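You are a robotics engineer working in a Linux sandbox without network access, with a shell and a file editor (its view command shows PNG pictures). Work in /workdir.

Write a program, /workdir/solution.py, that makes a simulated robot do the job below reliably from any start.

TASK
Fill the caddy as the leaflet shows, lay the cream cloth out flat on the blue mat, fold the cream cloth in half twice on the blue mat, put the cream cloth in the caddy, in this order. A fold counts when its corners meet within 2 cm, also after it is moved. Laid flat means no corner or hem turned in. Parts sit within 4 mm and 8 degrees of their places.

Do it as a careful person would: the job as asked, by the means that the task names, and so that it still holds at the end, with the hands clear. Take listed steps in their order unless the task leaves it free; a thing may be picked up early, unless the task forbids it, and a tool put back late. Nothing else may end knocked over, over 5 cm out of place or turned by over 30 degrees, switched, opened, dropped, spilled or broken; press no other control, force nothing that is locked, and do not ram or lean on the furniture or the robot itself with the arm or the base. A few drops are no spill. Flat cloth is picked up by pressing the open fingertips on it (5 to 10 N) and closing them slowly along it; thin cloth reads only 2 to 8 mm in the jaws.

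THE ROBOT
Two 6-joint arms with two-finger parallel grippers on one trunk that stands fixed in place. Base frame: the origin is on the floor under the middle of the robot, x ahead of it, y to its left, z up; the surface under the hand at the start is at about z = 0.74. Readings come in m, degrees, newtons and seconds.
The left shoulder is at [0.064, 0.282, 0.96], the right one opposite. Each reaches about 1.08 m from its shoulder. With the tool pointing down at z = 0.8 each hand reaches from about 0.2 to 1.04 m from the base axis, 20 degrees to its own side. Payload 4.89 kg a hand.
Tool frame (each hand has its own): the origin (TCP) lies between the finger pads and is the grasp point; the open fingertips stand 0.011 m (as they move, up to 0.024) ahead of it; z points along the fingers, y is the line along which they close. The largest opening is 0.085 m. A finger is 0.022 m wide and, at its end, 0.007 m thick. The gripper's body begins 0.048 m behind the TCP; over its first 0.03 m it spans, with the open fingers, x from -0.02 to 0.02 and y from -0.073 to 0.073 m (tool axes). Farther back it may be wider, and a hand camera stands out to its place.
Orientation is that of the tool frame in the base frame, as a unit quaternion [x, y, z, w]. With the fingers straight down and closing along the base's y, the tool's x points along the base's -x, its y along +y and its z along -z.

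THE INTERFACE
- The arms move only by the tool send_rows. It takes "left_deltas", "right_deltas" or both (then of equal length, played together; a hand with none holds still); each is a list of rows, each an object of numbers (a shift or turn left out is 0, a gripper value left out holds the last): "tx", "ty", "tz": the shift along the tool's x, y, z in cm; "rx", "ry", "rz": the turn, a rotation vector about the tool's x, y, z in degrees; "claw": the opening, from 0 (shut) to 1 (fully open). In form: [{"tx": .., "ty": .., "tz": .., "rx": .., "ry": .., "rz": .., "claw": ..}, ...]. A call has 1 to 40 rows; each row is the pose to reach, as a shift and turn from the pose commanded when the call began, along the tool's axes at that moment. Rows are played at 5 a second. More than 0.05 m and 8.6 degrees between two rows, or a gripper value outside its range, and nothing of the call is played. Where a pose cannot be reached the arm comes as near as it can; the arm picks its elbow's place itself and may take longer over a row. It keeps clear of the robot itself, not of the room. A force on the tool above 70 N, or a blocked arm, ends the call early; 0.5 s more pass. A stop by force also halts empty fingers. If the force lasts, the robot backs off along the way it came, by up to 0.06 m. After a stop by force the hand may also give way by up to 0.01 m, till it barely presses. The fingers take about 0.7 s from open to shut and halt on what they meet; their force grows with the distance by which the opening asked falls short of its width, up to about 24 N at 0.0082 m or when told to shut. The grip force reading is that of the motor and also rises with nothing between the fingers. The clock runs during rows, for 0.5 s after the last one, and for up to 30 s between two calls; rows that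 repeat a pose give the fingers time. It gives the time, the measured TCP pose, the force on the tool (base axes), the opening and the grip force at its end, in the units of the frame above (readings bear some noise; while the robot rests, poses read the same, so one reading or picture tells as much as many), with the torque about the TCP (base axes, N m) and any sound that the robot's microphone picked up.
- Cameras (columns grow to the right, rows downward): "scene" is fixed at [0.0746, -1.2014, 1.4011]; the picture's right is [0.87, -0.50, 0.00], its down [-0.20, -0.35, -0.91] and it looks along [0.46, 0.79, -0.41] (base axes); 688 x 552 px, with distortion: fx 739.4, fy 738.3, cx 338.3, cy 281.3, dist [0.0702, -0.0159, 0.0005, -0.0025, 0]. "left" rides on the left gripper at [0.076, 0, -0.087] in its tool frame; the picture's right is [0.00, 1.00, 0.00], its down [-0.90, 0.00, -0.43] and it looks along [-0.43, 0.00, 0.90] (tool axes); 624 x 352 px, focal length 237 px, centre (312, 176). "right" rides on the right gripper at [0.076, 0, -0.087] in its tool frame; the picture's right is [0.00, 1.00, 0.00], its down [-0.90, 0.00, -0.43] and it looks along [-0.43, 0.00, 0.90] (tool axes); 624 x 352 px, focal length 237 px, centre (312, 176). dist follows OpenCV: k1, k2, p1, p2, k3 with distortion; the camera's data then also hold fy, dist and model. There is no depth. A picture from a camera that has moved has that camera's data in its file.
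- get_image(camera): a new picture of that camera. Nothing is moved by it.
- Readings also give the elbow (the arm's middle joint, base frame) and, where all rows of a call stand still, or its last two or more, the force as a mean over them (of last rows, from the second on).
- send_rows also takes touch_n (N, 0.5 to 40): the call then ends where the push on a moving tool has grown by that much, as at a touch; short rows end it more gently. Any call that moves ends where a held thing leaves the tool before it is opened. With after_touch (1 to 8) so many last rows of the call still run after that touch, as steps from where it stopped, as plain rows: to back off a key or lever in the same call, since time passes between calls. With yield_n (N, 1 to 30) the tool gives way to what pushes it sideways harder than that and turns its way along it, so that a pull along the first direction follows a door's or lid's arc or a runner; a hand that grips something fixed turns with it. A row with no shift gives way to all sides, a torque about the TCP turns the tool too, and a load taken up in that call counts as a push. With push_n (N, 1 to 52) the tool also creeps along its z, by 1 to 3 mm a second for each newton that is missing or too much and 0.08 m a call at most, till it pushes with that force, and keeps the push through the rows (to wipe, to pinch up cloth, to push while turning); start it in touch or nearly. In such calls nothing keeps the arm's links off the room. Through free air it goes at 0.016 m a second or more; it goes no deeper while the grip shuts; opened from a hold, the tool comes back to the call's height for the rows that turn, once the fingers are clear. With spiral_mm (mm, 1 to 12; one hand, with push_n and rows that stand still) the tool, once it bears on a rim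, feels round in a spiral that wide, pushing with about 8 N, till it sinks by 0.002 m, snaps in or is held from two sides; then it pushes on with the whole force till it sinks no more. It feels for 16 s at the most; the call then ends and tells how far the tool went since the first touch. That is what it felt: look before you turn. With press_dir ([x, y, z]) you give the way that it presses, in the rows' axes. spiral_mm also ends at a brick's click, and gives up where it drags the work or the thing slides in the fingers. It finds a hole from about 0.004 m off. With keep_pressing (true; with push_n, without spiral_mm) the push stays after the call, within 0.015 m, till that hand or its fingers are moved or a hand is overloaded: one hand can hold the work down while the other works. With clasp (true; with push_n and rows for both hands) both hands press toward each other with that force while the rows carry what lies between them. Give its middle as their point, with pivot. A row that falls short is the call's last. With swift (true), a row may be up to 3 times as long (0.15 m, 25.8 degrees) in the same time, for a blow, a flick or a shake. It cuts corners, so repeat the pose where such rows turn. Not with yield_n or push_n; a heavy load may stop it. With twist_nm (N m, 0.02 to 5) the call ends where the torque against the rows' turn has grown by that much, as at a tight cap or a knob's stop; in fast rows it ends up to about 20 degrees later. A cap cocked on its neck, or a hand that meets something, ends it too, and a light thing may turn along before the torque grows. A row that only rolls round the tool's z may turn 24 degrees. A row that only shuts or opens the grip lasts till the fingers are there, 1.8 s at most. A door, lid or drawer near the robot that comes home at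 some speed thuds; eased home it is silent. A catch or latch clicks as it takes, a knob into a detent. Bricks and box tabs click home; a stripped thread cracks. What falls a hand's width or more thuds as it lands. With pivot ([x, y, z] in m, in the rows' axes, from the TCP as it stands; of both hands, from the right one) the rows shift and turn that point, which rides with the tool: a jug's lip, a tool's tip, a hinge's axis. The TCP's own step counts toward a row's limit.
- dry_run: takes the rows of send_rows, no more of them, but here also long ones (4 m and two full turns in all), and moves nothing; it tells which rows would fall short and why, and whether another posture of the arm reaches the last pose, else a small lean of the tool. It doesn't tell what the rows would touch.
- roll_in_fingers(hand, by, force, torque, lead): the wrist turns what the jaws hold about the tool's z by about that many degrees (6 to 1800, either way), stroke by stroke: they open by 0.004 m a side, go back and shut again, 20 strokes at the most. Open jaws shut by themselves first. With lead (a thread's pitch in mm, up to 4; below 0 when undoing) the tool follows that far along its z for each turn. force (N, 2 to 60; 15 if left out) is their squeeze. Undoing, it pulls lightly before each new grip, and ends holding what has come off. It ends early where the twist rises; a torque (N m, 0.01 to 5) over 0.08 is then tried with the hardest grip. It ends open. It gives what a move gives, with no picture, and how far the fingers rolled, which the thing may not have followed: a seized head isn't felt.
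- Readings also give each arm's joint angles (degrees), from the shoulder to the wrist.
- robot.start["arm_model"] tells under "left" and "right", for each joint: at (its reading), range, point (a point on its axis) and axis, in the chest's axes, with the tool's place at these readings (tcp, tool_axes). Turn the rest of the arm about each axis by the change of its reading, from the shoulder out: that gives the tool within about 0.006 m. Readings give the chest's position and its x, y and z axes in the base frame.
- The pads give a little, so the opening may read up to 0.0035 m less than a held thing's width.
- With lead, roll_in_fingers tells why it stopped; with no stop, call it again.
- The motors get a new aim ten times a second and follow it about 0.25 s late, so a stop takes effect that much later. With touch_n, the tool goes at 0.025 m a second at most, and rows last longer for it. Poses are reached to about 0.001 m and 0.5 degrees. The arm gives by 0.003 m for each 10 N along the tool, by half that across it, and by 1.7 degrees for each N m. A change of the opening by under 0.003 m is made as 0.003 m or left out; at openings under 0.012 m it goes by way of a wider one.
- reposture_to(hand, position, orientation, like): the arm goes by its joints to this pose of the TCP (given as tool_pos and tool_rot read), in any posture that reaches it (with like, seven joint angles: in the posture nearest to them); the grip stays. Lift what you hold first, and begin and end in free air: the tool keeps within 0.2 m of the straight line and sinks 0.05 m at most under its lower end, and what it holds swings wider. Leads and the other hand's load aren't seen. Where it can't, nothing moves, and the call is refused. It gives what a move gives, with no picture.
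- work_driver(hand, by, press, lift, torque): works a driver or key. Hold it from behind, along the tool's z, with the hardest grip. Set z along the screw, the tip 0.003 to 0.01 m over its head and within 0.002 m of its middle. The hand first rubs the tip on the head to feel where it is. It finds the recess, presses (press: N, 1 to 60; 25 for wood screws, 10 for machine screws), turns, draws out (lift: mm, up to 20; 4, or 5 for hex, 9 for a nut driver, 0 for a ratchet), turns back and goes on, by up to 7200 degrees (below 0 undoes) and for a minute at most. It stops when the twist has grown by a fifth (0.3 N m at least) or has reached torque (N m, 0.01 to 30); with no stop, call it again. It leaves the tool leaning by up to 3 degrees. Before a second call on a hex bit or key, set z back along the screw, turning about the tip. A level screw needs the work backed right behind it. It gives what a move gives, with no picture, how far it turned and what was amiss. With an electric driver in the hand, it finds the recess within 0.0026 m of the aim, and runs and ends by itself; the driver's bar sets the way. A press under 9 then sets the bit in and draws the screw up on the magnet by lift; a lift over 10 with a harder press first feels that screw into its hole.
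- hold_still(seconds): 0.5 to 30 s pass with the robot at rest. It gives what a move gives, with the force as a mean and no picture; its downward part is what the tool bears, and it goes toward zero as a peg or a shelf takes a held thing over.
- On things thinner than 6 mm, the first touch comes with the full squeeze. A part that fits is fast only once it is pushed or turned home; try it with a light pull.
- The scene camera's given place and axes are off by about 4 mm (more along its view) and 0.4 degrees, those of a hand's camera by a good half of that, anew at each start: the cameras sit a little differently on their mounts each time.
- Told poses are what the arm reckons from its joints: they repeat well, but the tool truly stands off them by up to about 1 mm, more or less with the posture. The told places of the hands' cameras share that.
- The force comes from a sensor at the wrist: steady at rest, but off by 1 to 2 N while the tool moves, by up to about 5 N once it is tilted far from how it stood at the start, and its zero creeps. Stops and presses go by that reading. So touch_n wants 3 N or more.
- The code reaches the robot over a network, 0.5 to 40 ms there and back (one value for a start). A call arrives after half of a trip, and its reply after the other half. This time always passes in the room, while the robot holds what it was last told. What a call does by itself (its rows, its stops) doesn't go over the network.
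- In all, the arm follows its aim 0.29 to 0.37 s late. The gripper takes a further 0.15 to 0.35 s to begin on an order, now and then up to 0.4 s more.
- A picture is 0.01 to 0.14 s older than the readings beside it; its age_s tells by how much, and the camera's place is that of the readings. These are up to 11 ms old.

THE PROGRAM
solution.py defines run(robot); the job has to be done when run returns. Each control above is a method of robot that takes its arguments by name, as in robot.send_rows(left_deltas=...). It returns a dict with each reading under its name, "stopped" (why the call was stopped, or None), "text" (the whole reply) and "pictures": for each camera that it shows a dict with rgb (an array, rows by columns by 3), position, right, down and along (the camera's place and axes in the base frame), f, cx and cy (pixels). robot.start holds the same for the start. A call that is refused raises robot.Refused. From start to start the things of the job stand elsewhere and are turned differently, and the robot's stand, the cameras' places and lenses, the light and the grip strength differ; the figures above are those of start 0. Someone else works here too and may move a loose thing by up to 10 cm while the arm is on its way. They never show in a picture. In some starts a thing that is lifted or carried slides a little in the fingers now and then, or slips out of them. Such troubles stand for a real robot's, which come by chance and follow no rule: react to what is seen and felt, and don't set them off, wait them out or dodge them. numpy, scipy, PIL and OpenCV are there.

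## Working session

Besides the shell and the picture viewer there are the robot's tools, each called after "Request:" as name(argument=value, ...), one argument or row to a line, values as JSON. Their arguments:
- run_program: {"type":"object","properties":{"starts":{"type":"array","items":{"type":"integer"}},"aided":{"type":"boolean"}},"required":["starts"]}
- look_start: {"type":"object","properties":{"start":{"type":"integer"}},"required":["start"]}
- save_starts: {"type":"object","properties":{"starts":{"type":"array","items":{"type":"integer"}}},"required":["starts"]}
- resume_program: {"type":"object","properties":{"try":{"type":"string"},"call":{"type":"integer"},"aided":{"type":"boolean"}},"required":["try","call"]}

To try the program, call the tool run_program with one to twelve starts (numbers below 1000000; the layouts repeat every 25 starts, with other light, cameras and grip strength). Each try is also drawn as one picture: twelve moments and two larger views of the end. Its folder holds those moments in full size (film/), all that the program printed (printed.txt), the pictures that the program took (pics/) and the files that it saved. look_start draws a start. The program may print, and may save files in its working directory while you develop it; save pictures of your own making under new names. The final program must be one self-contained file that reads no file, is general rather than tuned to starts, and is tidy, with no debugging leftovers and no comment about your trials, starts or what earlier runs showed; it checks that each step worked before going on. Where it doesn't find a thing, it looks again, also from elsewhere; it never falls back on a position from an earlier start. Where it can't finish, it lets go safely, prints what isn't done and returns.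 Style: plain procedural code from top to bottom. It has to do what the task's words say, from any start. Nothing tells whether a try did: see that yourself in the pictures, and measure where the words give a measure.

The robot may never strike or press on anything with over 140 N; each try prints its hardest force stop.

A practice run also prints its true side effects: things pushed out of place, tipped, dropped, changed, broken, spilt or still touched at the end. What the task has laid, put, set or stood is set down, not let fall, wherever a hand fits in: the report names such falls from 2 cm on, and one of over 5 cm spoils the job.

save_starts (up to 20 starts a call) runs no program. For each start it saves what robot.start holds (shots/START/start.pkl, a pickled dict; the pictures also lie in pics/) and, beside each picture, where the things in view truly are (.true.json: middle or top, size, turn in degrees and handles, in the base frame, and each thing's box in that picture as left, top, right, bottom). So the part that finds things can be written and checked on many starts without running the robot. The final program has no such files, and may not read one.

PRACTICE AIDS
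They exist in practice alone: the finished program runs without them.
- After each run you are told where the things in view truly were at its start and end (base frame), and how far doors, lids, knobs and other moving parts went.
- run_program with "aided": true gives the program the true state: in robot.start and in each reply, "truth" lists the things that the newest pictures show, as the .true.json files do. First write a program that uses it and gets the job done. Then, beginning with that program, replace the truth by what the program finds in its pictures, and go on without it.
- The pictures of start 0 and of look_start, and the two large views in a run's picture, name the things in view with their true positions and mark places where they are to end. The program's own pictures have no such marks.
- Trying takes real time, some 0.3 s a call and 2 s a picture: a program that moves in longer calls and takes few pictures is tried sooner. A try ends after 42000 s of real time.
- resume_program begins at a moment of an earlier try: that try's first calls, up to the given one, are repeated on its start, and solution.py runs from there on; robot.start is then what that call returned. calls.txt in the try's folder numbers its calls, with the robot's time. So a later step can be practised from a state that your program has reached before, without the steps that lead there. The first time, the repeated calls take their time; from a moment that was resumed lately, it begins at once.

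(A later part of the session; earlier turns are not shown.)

```bash
cd /workdir; cat src/10_head.py src/40_motion.py
```

```text
"""Fills the ironing caddy, lays the cloth flat on the mat, folds it twice and puts it in the caddy."""
import re
from collections import namedtuple

import cv2
import numpy as np
from scipy.optimize import least_squares
from scipy.spatial.transform import Rotation as Rot

UP = np.array([0.0, 0.0, 1.0])
TABLE_Z, MAT_Z = 0.740, 0.744
MAT_HALF = np.array([0.18, 0.21])
CLOTH_SIZE = np.array([0.282, 0.340])
LEAFLET_HALF, LEAFLET_SLOPE = 0.21, np.array([0.45, 0.0, 0.893])
FULL_OPEN, PINCH, OVERHANG, SCOOP_LEAN = 0.085, 0.034, 0.014, 42
HANDS = {'left': 1, 'right': -1}

# The caddy, from the middle of its underside.
CADDY_HALF = np.array([0.15, 0.13])
RIM_Z, FLOOR_Z, PEG_Z = 0.035, 0.005, 0.0637
BIN_MIDDLE = np.array([-0.037, 0.0, FLOOR_Z])
BIN_HALF = np.array([0.107, 0.124])
HOLES = [((0.108, 0.094, RIM_Z), 0.022), ((0.108, 0.034, RIM_Z), 0.013), ((0.108, -0.028, RIM_Z), 0.018)]
PEG, PEG_RADIUS = np.array([0.111, -0.0914, 0.0]), 0.0153

# A part is a body of revolution made of convex pieces, each a list of (height, radius) in mm.
# grip: height of the TCP on it; seat: its foot's place in the caddy; mouth: the height at which it enters.
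Part = namedtuple('Part', 'name colours pieces height radius grip seat mouth')
PARTS = BOTTLE, STICK, BRUSH, ROLL, STOPPER = [
    Part('starch bottle', ('blue', 'white'),
         [[(0, 20.7), (84.8, 20.8), (89.8, 19.2), (100, 12)], [(104, 13.3), (124.5, 13.3), (126, 12)]],
         0.126, 0.021, 0.084, (0.108, 0.094, FLOOR_Z), RIM_Z),
    Part('stain stick', ('yellow',), [[(0, 10), (1.8, 11.7), (63, 11.7)], [(63, 12.2), (90.7, 12.2), (92.2, 10.7)]],
         0.092, 0.012, 0.075, (0.108, 0.034, FLOOR_Z), RIM_Z),
    Part('clothes brush', ('brown', 'dark'),
         [[(0, 13), (3.6, 16.5), (32, 16.5), (45, 11.7)], [(45, 11.7), (62, 11.7)],
          [(62, 11.7), (72.6, 17.8), (81.8, 17.8)], [(81.8, 17.2), (105.6, 20.4)]],
         0.106, 0.020, 0.085, (0.108, -0.028, FLOOR_Z), RIM_Z),
    Part('lint roll', ('green',), [[(0, 23), (100, 23)], [(99.5, 16), (99.6, 16)]],
         0.100, 0.023, 0.080, PEG + UP * FLOOR_Z, PEG_Z),
    Part('stopper', ('orange',), [[(0, 14), (14, 14)], [(14, 23.5), (23.5, 23.5), (25, 22)]],
         0.025, 0.0235, 0.036, PEG + UP * (FLOOR_Z + 0.086), FLOOR_Z + 0.100),
]
ROLL_GRIP = 0.0405  # The roll is a soft tube: squeezed harder than to this opening, it no longer fits its peg.

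# Means and spreads of log(red/green), log(blue/green) and log brightness relative to the table's.
COLOURS = {
    'table': ((0.42, -0.10, 0.0), (0.07, 0.07, 0.45)),
    'mat': ((-0.20, 0.18, 0.0), (0.06, 0.06, 0.45)),
    'cloth': ((0.05, -0.17, 0.6), (0.05, 0.05, 0.40)),
    'white': ((0.02, -0.06, 0.7), (0.05, 0.05, 0.40)),
    'dark': ((0.02, -0.05, -0.8), (0.07, 0.09, 0.55)),
    'blue': ((-0.50, 0.40, -0.2), (0.13, 0.10, 0.45)),
    'yellow': ((0.26, -1.35, -0.1), (0.10, 0.38, 0.50)),
    'brown': ((0.47, -0.46, -0.7), (0.10, 0.13, 0.40)),
    'green': ((-0.37, -0.30, -0.1), (0.10, 0.10, 0.60)),
    'orange': ((0.70, -0.80, 0.1), (0.12, 0.20, 0.45)),
}

# What the program has learnt so far: the robot, its last reply, the cameras' corrections, mat and caddy.
S = {}


class Trouble(Exception):
    """A step did not work; the message says how."""


# ---------------------------------------------------------------- geometry

def unit(v):
    v = np.asarray(v, float)
    return v / np.linalg.norm(v)


def at(xy, z):
    return np.array([xy[0], xy[1], z], float)


def turn(axis, degrees):
    return Rot.from_euler(axis, degrees, degrees=True)


def down(yaw=0.0, lean=0.0, roll=0.0):
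    """Fingers down, closing along y; lean points them toward +x, roll toward +y, then yaw turns all that."""
    return turn('z', yaw) * turn('x', roll) * turn('y', 180 - lean)


def ahead(opening):
    """How far the fingertips stand ahead of the TCP."""
    return 0.024 - 0.013 * (opening / FULL_OPEN) ** 2.6


def heading(v):
    return np.degrees(np.arctan2(v[1], v[0]))


def grid(*axes):
    return np.stack(np.meshgrid(*axes, indexing='ij'), -1)




# ---------------------------------------------------------------- moving

def reading(hand, name):
    return np.array(S['now'][f'{hand}_{name}'], float)


def pose(hand):
    return reading(hand, 'tool_pos'), Rot.from_quat(reading(hand, 'tool_rot'))


def width(hand):
    return float(reading(hand, 'gripper_width'))


def play(paths, **options):
    """Plays rows of (place, rotation, opening) for one or both hands. Tells whether it ended on a touch."""
    first, count = 0, max(len(path) for path in paths.values())
    while first < count:
        for hand, path in paths.items():
            tcp, axes = pose(hand)
            options[hand + '_deltas'] = rows = []
            for k in range(first, min(first + 40, count)):
                place, rot, opening = path[min(k, len(path) - 1)]
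                place = within_reach(hand, place, rot, 0)
                numbers = *axes.inv().apply(place - tcp) * 100, *(axes.inv() * rot).as_rotvec(degrees=True)
                rows.append(dict(zip(('tx', 'ty', 'tz', 'rx', 'ry', 'rz'), map(float, numbers))))
                if opening is not None:
                    rows[-1]['claw'] = float(np.clip(opening / FULL_OPEN, 0, 1))
        try:
            S['now'] = S['robot'].send_rows(**options)
        except S['robot'].Refused as refusal:
            raise Trouble(f'a move was refused: {refusal}')
        stopped = S['now']['stopped']
        if stopped and 'as much as was asked' in stopped:
            return True
        if stopped and 'left the tool' in stopped and 'held' not in S:  # Cloth that settles in the fingers does this too.
            log('  SETTLED', stopped, [(width(h), reading(h, 'finger_force')) for h in paths])
            first += max(int(re.search(r'row (\d+)|$', stopped).group(1) or 40) - 2, 1)
        elif stopped:
            raise Trouble(stopped)
        else:
            first += 40
    return False


def move(goals, step=0.045, **options):
    """Takes one or both hands along straight lines through lists of (place, rotation, opening).

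    None keeps a value. Tells whether the move ended on a touch."""
    paths = {hand: [(*pose(hand), None)] for hand in goals}
    for k in range(max(len(way) for way in goals.values())):
        legs = {}
        for hand, way in goals.items():
            (start, before, _), (place, rot, opening) = paths[hand][-1], way[min(k, len(way) - 1)]
            turns = [(down().inv() * r).as_rotvec(degrees=True) for r in (before, before if rot is None else rot)]
            legs[hand] = np.array([start, start if place is None else place]), np.array(turns), opening
        count = 1 + int(max(max(np.linalg.norm(places[1] - places[0]) / step, np.linalg.norm(turns[1] - turns[0]) / 8)
                            for places, turns, _ in legs.values()))
        for hand, (places, turns, opening) in legs.items():
            paths[hand] += [(place, down() * Rot.from_rotvec(twist, degrees=True), opening) for place, twist
                            in zip(np.linspace(*places, count + 1)[1:], np.linspace(*turns, count + 1)[1:])]
    if play({hand: path[1:] for hand, path in paths.items()}, **options):
        return True
    for hand, path in paths.items():
        miss = (pose(hand)[0] - path[-1][0])[:2 if 'push_n' in options else 3]
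        if np.linalg.norm(miss) > 0.012:
            log('short', hand, miss, ' '.join(l for l in S['now']['text'].splitlines() if not l.startswith(('left_','right_','chest','time')) or 'joint' in l)[:700])
            raise Trouble(f'the {hand} hand fell short of its goal')
    return False


def stay(hand, opening, rows=3):
    return [(*pose(hand), opening)] * rows


def way_to(hand, place, rot, opening, height=0.94):
    """Waypoints that lead up, across in front of the leaflet, and down to a pose."""
    start = pose(hand)[0]
    if np.linalg.norm((place - start)[:2]) < 0.02 and (pose(hand)[1].inv() * rot).magnitude() < 0.1:
        return [(place, rot, opening)]
    first, last = (at(p, max(p[2], height)) for p in (start, place))
    front = S['mat'][0] + 0.16 if 'mat' in S else np.inf
    before, after = (np.minimum(p, (front, np.inf, np.inf)) for p in (first, last))
    return [(first, None, None), (before, None, opening), (after, rot, opening), (last, rot, opening),
            (place, rot, opening)]


def send(hand, place, rot, opening=FULL_OPEN):
    """Takes a hand to a pose and the other one out of its way."""
    other = 'left' if hand == 'right' else 'right'
    goals = {hand: way_to(hand, place, rot, opening)}
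    side = HANDS[other]
    if side * (pose(other)[0][1] - place[1]) < 0.33 or pose(other)[0][2] < 0.92:
        y = side * max(side * pose(other)[0][1], side * place[1] + 0.36)
        goals[other] = way_to(other, np.array([0.56, np.clip(y, -0.62, 0.52), 0.98]), down(), FULL_OPEN)
    move(goals)


def look(hand):
    reply = S['robot'].get_image(camera=hand)
    dump(hand, reply)  # DEV
    return prepared(reply['pictures'][hand], width(hand), S['mount'][hand])


def look_from(hand, place, rot):
    send(hand, within_reach(hand, place, rot), rot)
    return look(hand)


def reach_left(hand, place, rot):
    """By how much the arm could stretch further at this pose; below 0 where it is out of reach."""
    side, fingers = HANDS[hand], rot.apply(UP)
    wrist = place - 0.242 * fingers - (0.06, 0.42 * side, 0.96)
    bearing = np.arctan2(wrist[1], wrist[0]) + side * np.arcsin(0.133 / max(np.hypot(*wrist[:2]), 0.14))
    across = np.array([-np.sin(bearing), np.cos(bearing), 0])
    return 0.817 - np.linalg.norm(wrist - across * (wrist @ across) - 0.1 * unit(np.cross(fingers, across)))


def within_reach(hand, place, rot, spare=0.008):
    """The place, drawn in toward the arm as far as it has to be."""
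    for _ in range(10):
        lack = spare - reach_left(hand, place, rot)
        if lack <= 0:
            break
        place = place - (lack + 0.0005) * unit(at(place[:2] - (0.06, 0.42 * HANDS[hand]), 0))
    return place


def hand_points(opening):
    """Points on the outside of the fingers, the gripper's body and the camera, in the tool's axes."""
    half = opening / 2
    flank = [(half, ahead(opening)), (half + 0.008, ahead(opening)), (half + 0.016, -0.015), (half + 0.03, -0.035),
             (0.073, -0.05), (0.06, -0.09)]
    return np.array([(x, side * y, z) for side in (-1, 1) for x in (-0.011, 0.011) for y, z in flank]
                    + [(x, 0, z) for x in (-0.04, 0.04) for z in (-0.08, -0.14, -0.2)]
                    + [(x, y, z) for x, z in ((0.06, -0.08), (0.095, -0.075)) for y in (-0.025, 0, 0.025)])


def clearance(points, skip=None):
    """How far the nearest of the points is from the leaflet, the caddy, a heap of cloth and the parts but skip."""
    points = points.reshape(-1, 3)
    place, rot = S['caddy']
    local = rot.inv().apply(points - place)
    outside = (np.abs(local[:, :2]) - CADDY_HALF).max(1)
    inside = (BIN_HALF - np.abs(local - BIN_MIDDLE)[:, :2]).min(1)
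    gaps = [from_leaflet(points), np.max([outside, inside, local[:, 2] - RIM_Z], 0).min()]
    if S['filled'] < len(PARTS) and area_of(S['cloth']) < 0.7 * CLOTH_SIZE.prod():
        low, high = at(S['cloth'].min(0), 0), at(S['cloth'].max(0), TABLE_Z + 0.05)
        gaps.append(np.maximum(low - points, points - high).max(1).min())
    for part in PARTS:
        if part is not skip and part.name in S['parts']:
            place, rot = S['parts'][part.name]
            x, y, z = rot.inv().apply(points - place).T
            gaps.append(np.max([np.hypot(x, y) - part.radius, z - part.height, -z], 0).min())
    return min(gaps)
```

```bash
cd /workdir; cat src/60_cloth.py; cat dev/p4.py; cat dev/v.py; cat dev/c1.py; cat src/90_run.py
```

```text
# ---------------------------------------------------------------- handling cloth

def fingertips(hand, tip, rot, opening):
    """The waypoint that sets the fingertips down on a place. The hand tilts in the pads' plane if it has to reach."""
    ways = []
    for tilt in (0, 5, -5, 10, -10, 15, -15, 20, -20, 25, -25, 30, -30, 35, -35):
        axes = rot * turn('y', tilt)
        place = tip - axes.apply(UP * ahead(opening)) + UP * 0.011 * abs(axes.apply((1, 0, 0))[2])
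        ways.append((min(reach_left(hand, place, axes), 0.012), place, axes))
    return *max(ways, key=lambda way: way[0])[1:], opening


def tip_of(hand):
    tcp, axes = pose(hand)
    return tcp + axes.apply(UP * ahead(width(hand)))


def cloth_floor(xy):
    """The height of flat cloth under a fingertip at this place."""
    return 0.001 + (MAT_Z if on_mat(xy, 0.012) else TABLE_Z)


def press(spots, opening, force):
    """Presses fingertips on the cloth; spots gives a place and a rotation for each hand."""
    goals = {hand: fingertips(hand, at(xy, cloth_floor(xy)), rot, opening) for hand, (xy, rot) in spots.items()}
    if min(clearance(place + rot.apply(hand_points(opening))) for place, rot, _ in goals.values()) < 0.003:
        raise Trouble('there is no room for the hands at the cloth')
    together({hand: (place + UP * 0.06, rot, opening) for hand, (place, rot, _) in goals.items()})
    play({hand: stay(hand, opening, 2) for hand in spots})
    move({hand: [(place + UP * rise, rot, opening) for rise in (0.012, 0.003)] for hand, (place, rot, _) in goals.items()})
    for _ in range(6):
        play({hand: stay(hand, opening) for hand in spots}, push_n=force)
        if all(reading(hand, 'contact_force')[2] > 0.6 * force for hand in spots):
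            return
    raise Trouble('the fingertips did not meet the cloth')


def holds_cloth(hand):
    return 0.0004 < width(hand) < 0.014 and reading(hand, 'finger_force') > 1.5


def check_hold(hands):
    log('  hold?', [(width(h), reading(h, 'finger_force')) for h in hands])
    if not all(holds_cloth(hand) for hand in hands):
        raise Trouble('the cloth is not in the fingers')


def shut(hands):
    """Shuts the fingers and eases them off the ground, whose friction keeps them from gripping fully."""
    play({hand: stay(hand, 0, 1) for hand in hands})
    log('  shut', [(width(h), reading(h, 'finger_force')) for h in hands])
    play({hand: [(pose(hand)[0] + UP * 0.003, pose(hand)[1], 0)] * 6 for hand in hands})
    check_hold(hands)


def pinch(spots):
    """Pinches up a ridge of cloth with each hand."""
    press(spots, PINCH, 7)
    play({hand: sum((stay(hand, opening, 1) for opening in (0.027, 0.020, 0.0135)), []) + stay(hand, 0.007, 4)
          for hand in spots}, push_n=7)
    shut(spots)


def drag(spots, shifts, force=4):
    """Presses shut fingertips on the cloth and draws them along, but never from the table against the mat's edge."""
    press({hand: (xy, fingertips(hand, at(xy + shifts[hand], TABLE_Z), rot, 0)[1]) for hand, (xy, rot) in spots.items()},
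          0, force)
    goals = {}
    for hand in spots:
        way = np.linspace(0, 1, 30)[:, None] * at(shifts[hand], 0)
        blocked = on_mat(tip_of(hand) + way, 0.013) & ~on_mat(tip_of(hand), 0.009)
        goals[hand] = [(pose(hand)[0] + way[max(np.argmax(blocked) - 1, 0) if blocked.any() else -1], None, None)]
    move(goals, step=0.008, push_n=force)
    move({hand: [(pose(hand)[0] + UP * 0.04, None, None)] for hand in spots})


def side_by_side(x, y, z, spread, lean=0.0, opening=0.0):
    """Waypoints for both hands, closing along x with their cameras outward."""
    return {hand: fingertips(hand, np.array([x, y + side * spread / 2, z]), turn('y', -lean) * down(-90 * side), opening)
            for hand, side in HANDS.items()}


def together(*stages, **options):
    """Takes the hands through stages, each of which holds a waypoint for each hand."""
    return move({hand: [stage[hand] for stage in stages] for hand in stages[0]}, **options)


def see_cloth(middle):
    """The cloth's outline from both hands' cameras."""
    views = side_by_side(middle[0], middle[1], 0.93, 0.2, opening=FULL_OPEN)
    move({hand: way_to(hand, *view) for hand, view in views.items()})
    outline = cloth_outline(*[look(hand) for hand in HANDS])
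    if outline is None:
        raise Trouble('the cloth is not where it was')
    S['cloth'] = outline
    log('  cloth', area_of(outline), cloth_report(corners_of(outline)))
    return outline


# ---------------------------------------------------------------- laying the cloth flat

def stretch(outline):
    """Draws the far corners of a crumpled cloth away from the rest and from each other."""
    corners = corners_of(outline)
    x = corners[[0, 3], 0].mean() + CLOTH_SIZE[0]
    y = S['mat'][1] - CLOTH_SIZE[1] / 2 if on_mat(corners[1:3], -0.02).all() else corners[1, 1] + 0.005
    goals = {'right': (x, y), 'left': (x, y + CLOTH_SIZE[1])}
    starts = {'right': corners[1], 'left': corners[2]}
    drag({hand: (starts[hand] - (0.014, 0.02 * side), down(-90 * side)) for hand, side in HANDS.items()},
         {hand: goals[hand] - starts[hand] for hand in HANDS}, 6)


def lay_out(outline):
    """Hangs the cloth from its far corners and draws it onto the mat."""
    inset = 0.045
    _, right, left, _ = corners_of(outline)
    along = unit(left - right)
    outward = np.array([along[1], -along[0]])
    spots, full = {}, CLOTH_SIZE[1] - 0.003
    for (hand, side), corner in zip(HANDS.items(), (left, right)):
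        for margin in (0.024, 0.03, 0.018, 0.036, 0.042, 0.048, 0.054):
            spots[hand] = corner - outward * inset - along * side * margin, down(heading(outward) - 90 * side)
            if on_mat(spots[hand][0], 0.014) == on_mat(spots[hand][0], -0.006):
                break
        full -= margin
    pinch(spots)
    (x, y), spread = np.mean([tip_of(hand) for hand in HANDS], 0)[:2], np.linalg.norm(tip_of('left') - tip_of('right'))
    full = min(full, spread + 0.03)
    hang, flap = CLOTH_SIZE[0] - inset - PINCH / 2, inset - PINCH / 2
    near, middle = S['mat'][:2] - (MAT_HALF[0] + 0.005, 0)
    together({hand: (pose(hand)[0] + UP * 0.03, None, 0) for hand in HANDS},
             side_by_side(x - 0.06, y, 0.77 + hang, min(spread, full)),
             side_by_side(near - 0.03, middle, 0.77 + hang, full), step=0.035)
    log('  hang', [(width(h), reading(h, 'finger_force')) for h in HANDS], cloth_report())
    end = near + hang + 0.01
    together(*[side_by_side(x, middle, z, full, lean) for x, z, lean in
               ((near - 0.02, MAT_Z + hang, 0), (end - 0.07, 0.805, 10), (end, 0.805, 25))], step=0.025)
    together(side_by_side(end - 0.025, middle, MAT_Z + flap, full, 25), side_by_side(end - 0.045, middle, 0.754, full, 10),
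             step=0.01)
    move({hand: stay(hand, 0.03) + [(pose(hand)[0] + UP * 0.06, None, None)] for hand in HANDS})


def smooth(outline):
    """Draws the far corners outward, which opens the pinched ridges."""
    corners = corners_of(outline)
    spots, shifts, slack = {}, {}, CLOTH_SIZE[1] - (corners[2, 1] - corners[1, 1])
    for (hand, side), corner in zip(HANDS.items(), corners[[2, 1]]):
        edge = edge_at(outline, corner - (0.05, side * 0.022), np.array([1.0, 0]))
        spots[hand] = edge - (0.012, 0), down(-90 * side)
        goal = np.clip(corners[[0, 3], 0].max() + CLOTH_SIZE[0] + 0.005, S['mat'][0] + 0.125, S['mat'][0] + 0.165)
        shifts[hand] = np.array([goal - edge[0], side * min(0.005 + slack / 2, 0.02)])
    drag(spots, shifts)


def is_flat(outline):
    corners = corners_of(outline)
    sides = np.linalg.norm(corners - np.roll(corners, 1, 0), axis=1)
    log('  sides', sides * 1000)
    return ((np.abs(sides - np.tile(CLOTH_SIZE[::-1], 2)) < 0.009).all() and on_mat(corners).all()
            and area_of(outline) > 0.92 * CLOTH_SIZE.prod())


def lay_flat(outline):
    if area_of(outline) < 0.65 * CLOTH_SIZE.prod():
        stretch(outline)
        outline = see_cloth(outline.mean(0) + (0.05, 0.04))
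    lay_out(outline)
    outline = see_cloth(S['mat'])
    for _ in range(3):
        smooth(outline)
        outline = see_cloth(S['mat'])
        if is_flat(outline):
            break
    return outline


# ---------------------------------------------------------------- folding the cloth

def first_fold(outline):
    """Lifts the cloth by the line between its stripes and lays it down doubled, its near end just over the table's edge."""
    corners = corners_of(outline)
    middle = corners.mean(0)
    along = unit(corners[1:3].mean(0) - middle)
    ends = [edge_at(outline, middle, sign * along) - sign * 0.018 * along for sign in (-1, 1)]
    hands = sorted(HANDS, key=lambda hand: reach_left(hand, at(ends[1], 0.8), down()))
    together({hand: fingertips(hand, at(end + (0, 0.1 * HANDS[hand]), 0.9), down(), PINCH) for hand, end in zip(hands, ends)})
    pinch({hand: (end, down(heading(along))) for hand, end in zip(hands, ends)})
    log('  mid', hands, cloth_report(), [tip_of(h) - S['mat'] for h in hands])
    hang, spread = (CLOTH_SIZE[1] - PINCH) / 2, np.linalg.norm(tip_of('left') - tip_of('right'))
    start = min(-0.1 - 0.6 * max(S['mat'][0] - 0.7, 0), S['mat'][1])
    end = start + hang + 0.02

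    def crease_at(y, z, roll=0, opening=0.0):
        near = np.array([S['edge'] + 0.018 - OVERHANG, y, z])
        return {hand: fingertips(hand, tip, down(0, 0, roll), opening)
                for hand, tip in zip(hands, (near, near + turn('z', 1.5).apply((spread, 0, 0))))}

    together({hand: fingertips(hand, at(tip_of(hand), 0.76 + hang), down(), 0) for hand in hands},
             crease_at(start - 0.03, 0.76 + hang), step=0.03)
    log('  hang', [(width(h), reading(h, 'finger_force')) for h in HANDS], cloth_report())
    together(crease_at(start - 0.01, MAT_Z + hang), crease_at(end - 0.05, 0.79, -15), crease_at(end, 0.753, -30), step=0.015)
    log('  laid', cloth_report())
    together(*[crease_at(y, z, -30, 0.015) for y, z in [(end, 0.753)] * 2 + [(end + 0.025, 0.785)]], step=0.015)
    together({hand: fingertips(hand, at(tip_of(hand) + (-0.02, 0.09 * side, 0), 0.86), down(), 0.015)
              for hand, side in HANDS.items()}, step=0.03)
    return see_cloth((S['edge'] + 0.125, end - hang / 2))


def flatwise(tips, z, lean, opening=0.0, yaw=0.0):
    """Waypoints that put the nearer finger's tip of one hand, or of the left and the right one, at their places."""
    ways = {}
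    for (hand, tip), side in zip(tips.items(), (1, -1)):
        rot = turn('z', yaw) * turn('y', -lean) * turn('x', -6 * side * (len(tips) - 1)) * down(-90 * side)
        ways[hand] = at(tip, z) + rot.apply((0, side * opening / 2, -ahead(opening))), rot, opening
    return ways


def scoop(ys):
    """Takes the cloth's overhanging end by its faces, at a y for each hand. Gives the places of the fingertips."""
    def end_at(x, apart=0.0):
        return {hand: np.array([S['edge'] + x, y + apart * HANDS[hand]]) for hand, y in ys.items()}

    together(flatwise(end_at(-0.05, 0.04), 0.84, 20, 0.07), *[flatwise(end_at(-0.03), z, SCOOP_LEAN, 0.07) for z in (0.76, 0.714)])
    together(*[flatwise(end_at(-0.003), 0.714, SCOOP_LEAN, 0.07)] * 2, step=0.012)
    if len(ys) == 1: look('right')  # DEV
    together(*[flatwise(end_at(x), z, SCOOP_LEAN, opening) for x, z, opening in
               [(-0.003, 0.732, 0.055), (-0.003, 0.748, 0.04)]
               + [(0.008, 0.749, opening) for opening in (0.04, 0.03, 0.02, 0.01, 0.006, 0.006, 0.006)]], step=0.008)
    play({hand: stay(hand, 0, 1) for hand in ys})
    log('  scooped', cloth_report())
    check_hold(ys)
    return end_at(0.008)


def second_fold(outline):
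    """Turns the doubled cloth's overhanging end over onto its far end."""
    near, far = corners_of(outline)[:2]
    crease = edge_at(outline, near + (0.03, 0.08), np.array([0, 1.0]))
    grips = scoop({'left': crease[1] - 0.018, 'right': near[1] + 0.017})

    def turned_over(degrees, far):
        along = unit(far - near)
        fold, sweep = far - along * (CLOTH_SIZE[0] / 2 + 0.004), np.radians(degrees)
        tips = {hand: tip + along * ((fold - tip) @ along) * (1 - np.cos(sweep)) for hand, tip in grips.items()}
        return flatwise(tips, 0.749 + 0.004 * degrees / 180 + 0.09 * np.sin(sweep), SCOOP_LEAN - 67 * degrees / 180)

    together(*[turned_over(degrees, far) for degrees in range(15, 151, 15)], step=0.02)
    seen = cloth_outline(look('right'))
    if seen is not None:
        far = seen[np.argmax(seen @ (1, -1) - (np.linalg.norm(seen - far, axis=1) > 0.03))]
    together(turned_over(165, far), turned_over(180, far), step=0.01)
    slip_off(HANDS)
    return see_cloth(far + (-0.07, 0.085))


def slip_off(hands, way=(1, 0, 0)):
    """Opens the fingers a little and draws them off the cloth's end."""
    shifts = [UP * 0.002] * 3 + [np.multiply(way, 0.02) + UP * rise for rise in (0.03, 0.07)]
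    move({hand: [(pose(hand)[0] + shift, None, 0.015) for shift in shifts] for hand in hands}, step=0.015)


# ---------------------------------------------------------------- putting the cloth in the caddy

def turn_to_edge(outline):
    """Lifts the folded cloth by its crease and lays it down the other way up, its corners just over the table's edge."""
    corners, gap = corners_of(outline), S['V1']
    ys = {'left': corners[3, 1] - 0.016, 'right': corners[0, 1] + 0.016}
    crease, end = ({hand: edge_at(outline, np.array([corners[:, 0].mean(), y]), np.array([sign, 0]))
                    for hand, y in ys.items()} for sign in (-1, 1))
    press({hand: (crease[hand] + (gap / 2 - 0.006, 0), rot) for hand, (_, rot, _) in flatwise(crease, 0, 3).items()}, gap, 7)
    play({hand: [(pose(hand)[0] + ((gap - opening) / 2, 0, 0), pose(hand)[1], opening)
                 for opening in np.r_[np.linspace(gap, 0.014, 6)[1:], 0.014, 0.014]] for hand in HANDS}, push_n=7)
    play({hand: stay(hand, 0.014, 3) for hand in HANDS}, push_n=2.5)
    shut(HANDS)
    look('right')  # DEV
    log('  gathered', cloth_report())
    free = {hand: end[hand][0] - (crease[hand][0] + gap - 0.006) for hand in HANDS}
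    hang, shift = max(free.values()), np.clip(0.06, S['mat'][1] - 0.1, S['mat'][1] + 0.12) - corners[:, 1].mean()

    def crease_at(short, z, lean):
        return flatwise({hand: (S['edge'] - OVERHANG + free[hand] - short, y + shift) for hand, y in ys.items()}, z, lean)

    together(flatwise({hand: tip_of(hand)[:2] + (0.03, 0) for hand in HANDS}, 0.765 + hang, 0),
             crease_at(hang, 0.765 + hang, 0), step=0.02)
    log('  hang', free, cloth_report())
    together(crease_at(hang - 0.005, 0.725 + hang, 0), crease_at(0.04, 0.785, -15), crease_at(0, 0.753, -30), step=0.01)
    look('right')  # DEV
    log('  laid', cloth_report())
    slip_off(HANDS)
    return see_cloth((S['edge'] + 0.07, corners[:, 1].mean() + shift))


def stow(outline):
    """Takes the folded cloth by all its layers, next to its corners, and lays it in the caddy's bin."""
    outline = turn_to_edge(outline)
    inset = S['V2']
    side = corners_of(outline)[0, 1]
    move({'left': way_to('left', np.array([0.56, side + 0.42, 0.98]), down(), FULL_OPEN)})
    grip = scoop({'right': side + inset})['right']
    place, rot = S['caddy']
    middle, yaw = place + rot.apply(BIN_MIDDLE), heading(rot.apply((0, 1, 0)))

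    def over_bin(y, z, lean):
        return flatwise({'right': middle + rot.apply((0.08 - inset, y, 0))}, z, lean, yaw=yaw)

    if S['V3']:
        pivot = np.array([0.09, 0.08 - inset, 0])
        together(*[flatwise({'right': at(grip, 0) + pivot - turn('z', angle).apply(pivot * (1 + angle / 250))},
                            0.76 + angle / 9000, SCOOP_LEAN, yaw=angle) for angle in range(0, 91, 15)], step=0.015)
        log('  turned', cloth_report())
        together(over_bin(0.17, 0.81, 35), over_bin(0.10, 0.81, 30), over_bin(0.03, 0.79, 30), step=0.015)
    else:
        together(flatwise({'right': grip + (0.02, 0)}, 0.82, 20), flatwise({'right': grip + (0.05, 0)}, 0.935, 0), step=0.02)
        together(over_bin(0.09, 0.935, 0), step=0.025)
        look('right')  # DEV
        together(over_bin(0.08, 0.87, 0), over_bin(0.02, 0.80, 15), step=0.015)
    log('  over', width('right'), cloth_report())
    together(over_bin(-0.02, 0.77, 30), over_bin(-0.045, 0.753, 30), step=0.012)
    log('  laid', width('right'), cloth_report())
    slip_off(['right'], rot.apply((0, -1, 0)))
    look_from('right', middle + (0.02, 0, 0.17), down(0, -20))
    log('  END', cloth_report())


def folds_in(outline):
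    """How often the cloth has been folded neatly, by the size of its outline; None if it has no such shape."""
    size = np.sort(cv2.minAreaRect(np.float32(outline))[1])
    log('  size', size * 1000, area_of(outline) / size.prod())
    if is_flat(outline):
        return 0
    for folds, neat in ((1, (0.175, 0.272)), (2, (0.151, 0.174))):
        if (np.abs(size - neat) < 0.012).all() and area_of(outline) > 0.85 * size.prod():
            return folds


def fold_and_stow():
    """Takes the cloth through its steps. After each, the cloth's outline tells which one is due."""
    steps, outline = [lay_flat, first_fold, second_fold, stow], None
    for _ in range(6):
        try:
            if outline is None:
                locate_cloth()
                outline = see_cloth(S['cloth'].mean(0) + (0.03, 0))
            folds = folds_in(outline)
            step = lay_flat if folds is None else steps[folds + 1]
            log('STEP', step.__name__)
            outline = step(outline)
            if step is stow:
                return
        except Trouble as trouble:
            log('TROUBLE', trouble, [pose(h)[0] for h in HANDS])
            free_hands()
            if step is stow: raise  # DEV
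            outline = None
    raise Trouble('the cloth could not be folded and put away')

def stow(outline):
    gap, inset, high, roll = S['V'][:4]
    corners = corners_of(outline)
    middle = corners.mean(0)
    along = unit(corners[2] - corners[1])
    outward = np.array([along[1], -along[0]])
    edge = edge_at(outline, corners[1] + along * inset - outward * 0.05, outward)
    yaw = heading(outward)
    move({'left': way_to('left', np.array([0.56, corners[:, 1].max() + 0.38, 0.98]), down(), FULL_OPEN)})
    press({'right': (edge - outward * (gap / 2 - 0.005), turn('z', yaw) * turn('y', roll) * down(90))}, gap, 7)
    log('  pressed', reading('right', 'contact_force'), reading('right', 'torque'))
    tcp, axes = pose('right')
    play({'right': [(tcp - at(outward * (gap - opening) / 2, ahead(gap) - ahead(opening)), axes, opening)
                    for opening in np.r_[np.linspace(gap, 0.016, 7)[1:], 0.016, 0.016]]}, push_n=7)
    look('right')
    log('  pushed', cloth_report())
    play({'right': stay('right', 0.016, 3)}, push_n=2.5)
    shut(['right'])
    look('right')
    log('  gathered', cloth_report())
    place, rot = S['caddy']
    bin_middle = place + rot.apply(BIN_MIDDLE)
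    bin_yaw = heading(rot.apply((0, -1, 0)))
    grip = tip_of('right')
    dx = inset - 0.085

    def held_at(tip, yaw, lean=0.0, opening=0.0):
        return fingertips('right', tip, turn('z', yaw) * turn('y', lean) * down(90), opening)

    def over_bin(y, z, lean=0.0, opening=0.0):
        return held_at(at(bin_middle + rot.apply((dx, y, 0)), z), bin_yaw, lean, opening)

    tow = np.array([0.085, 0, 0])
    axle = grip - turn('z', yaw).apply(tow)
    radius = bin_middle[0] + dx - axle[0]
    way = []
    for angle in np.linspace(yaw, bin_yaw, 10)[1:]:
        a, a0 = np.radians([angle, yaw])
        tip = axle + radius * np.array([np.sin(a0) - np.sin(a), np.cos(a) - np.cos(a0), 0]) + turn('z', angle).apply(tow)
        way.append(held_at(at(tip, 0.757), angle, 10))
    move({'right': way}, step=0.015)
    look('right')
    log('  turned', radius, tip_of('right') - bin_middle, cloth_report())
    move({'right': [over_bin(0.20, 0.765, 10), over_bin(0.16, high, 10), over_bin(0.10, high, 10)]}, step=0.015)
    look('right'); S['robot'].get_image(camera='scene')
    log('  wall', cloth_report())
    move({'right': [over_bin(0.03, 0.775, 10), over_bin(-0.03, 0.76, 10), over_bin(-0.045, 0.753, 10)]}, step=0.015)
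    look('right'); S['robot'].get_image(camera='scene')
    log('  laid', cloth_report())
    move({'right': [over_bin(-0.045, 0.753, 10, 0.016)] * 2 + [over_bin(-0.045 + 0.008 - o / 2, 0.753, 0, o) for o in (0.026, 0.036, 0.046, 0.056, 0.056)]
          + [over_bin(-0.065, z, 0, 0.056) for z in (0.78, 0.82)]}, step=0.015)
    look_from('right', bin_middle + (0.02, 0, 0.17), down(0, -20))
    log('  END', cloth_report())

def run(robot):
    n = int(os.getcwd().split('start')[-1])
    restore(robot, f'055_start{n}/d019*')
    S['V'] = VARIANT
    outline = cloth_outline(look('left'), look('right'))
    log('start', VARIANT, cloth_report())
    stow(outline)
VARIANT=(0.06,0.08,0.80,2)

def run(robot):
    quick_start(robot)
    S['filled'] = 5
    S['leaflet'] = at(S['mat'][:2] + (0.23, -0.05), TABLE_Z), Rot.identity()
    n = int(os.getcwd().split('start')[-1])
    k = STARTS.index(n)
    S['V1'] = [0.05, 0.05, 0.04, 0.04, 0.06, 0.06][k % 6]
    S['V2'] = [0.04, 0.06][k // 6]
    S['V3'] = k % 2
    log('VARIANT', S['V1'], S['V2'], S['V3'])
    try:
        fold_and_stow()
    except Trouble as trouble:
        log('GAVE UP', trouble)
STARTS = [4, 9, 18, 20, 22, 54, 34, 43, 29, 47, 45, 59]


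# ---------------------------------------------------------------- the job

def run(robot):
    S.clear()
    S.update(robot=robot, now=robot.start, mount={hand: np.zeros(6) for hand in HANDS}, parts={}, filled=0)
    try:
        survey()
        fill_caddy()
        lay_flat()
    except Trouble as trouble:
        log('GAVE UP', trouble)
        print('Not done:', trouble)
```

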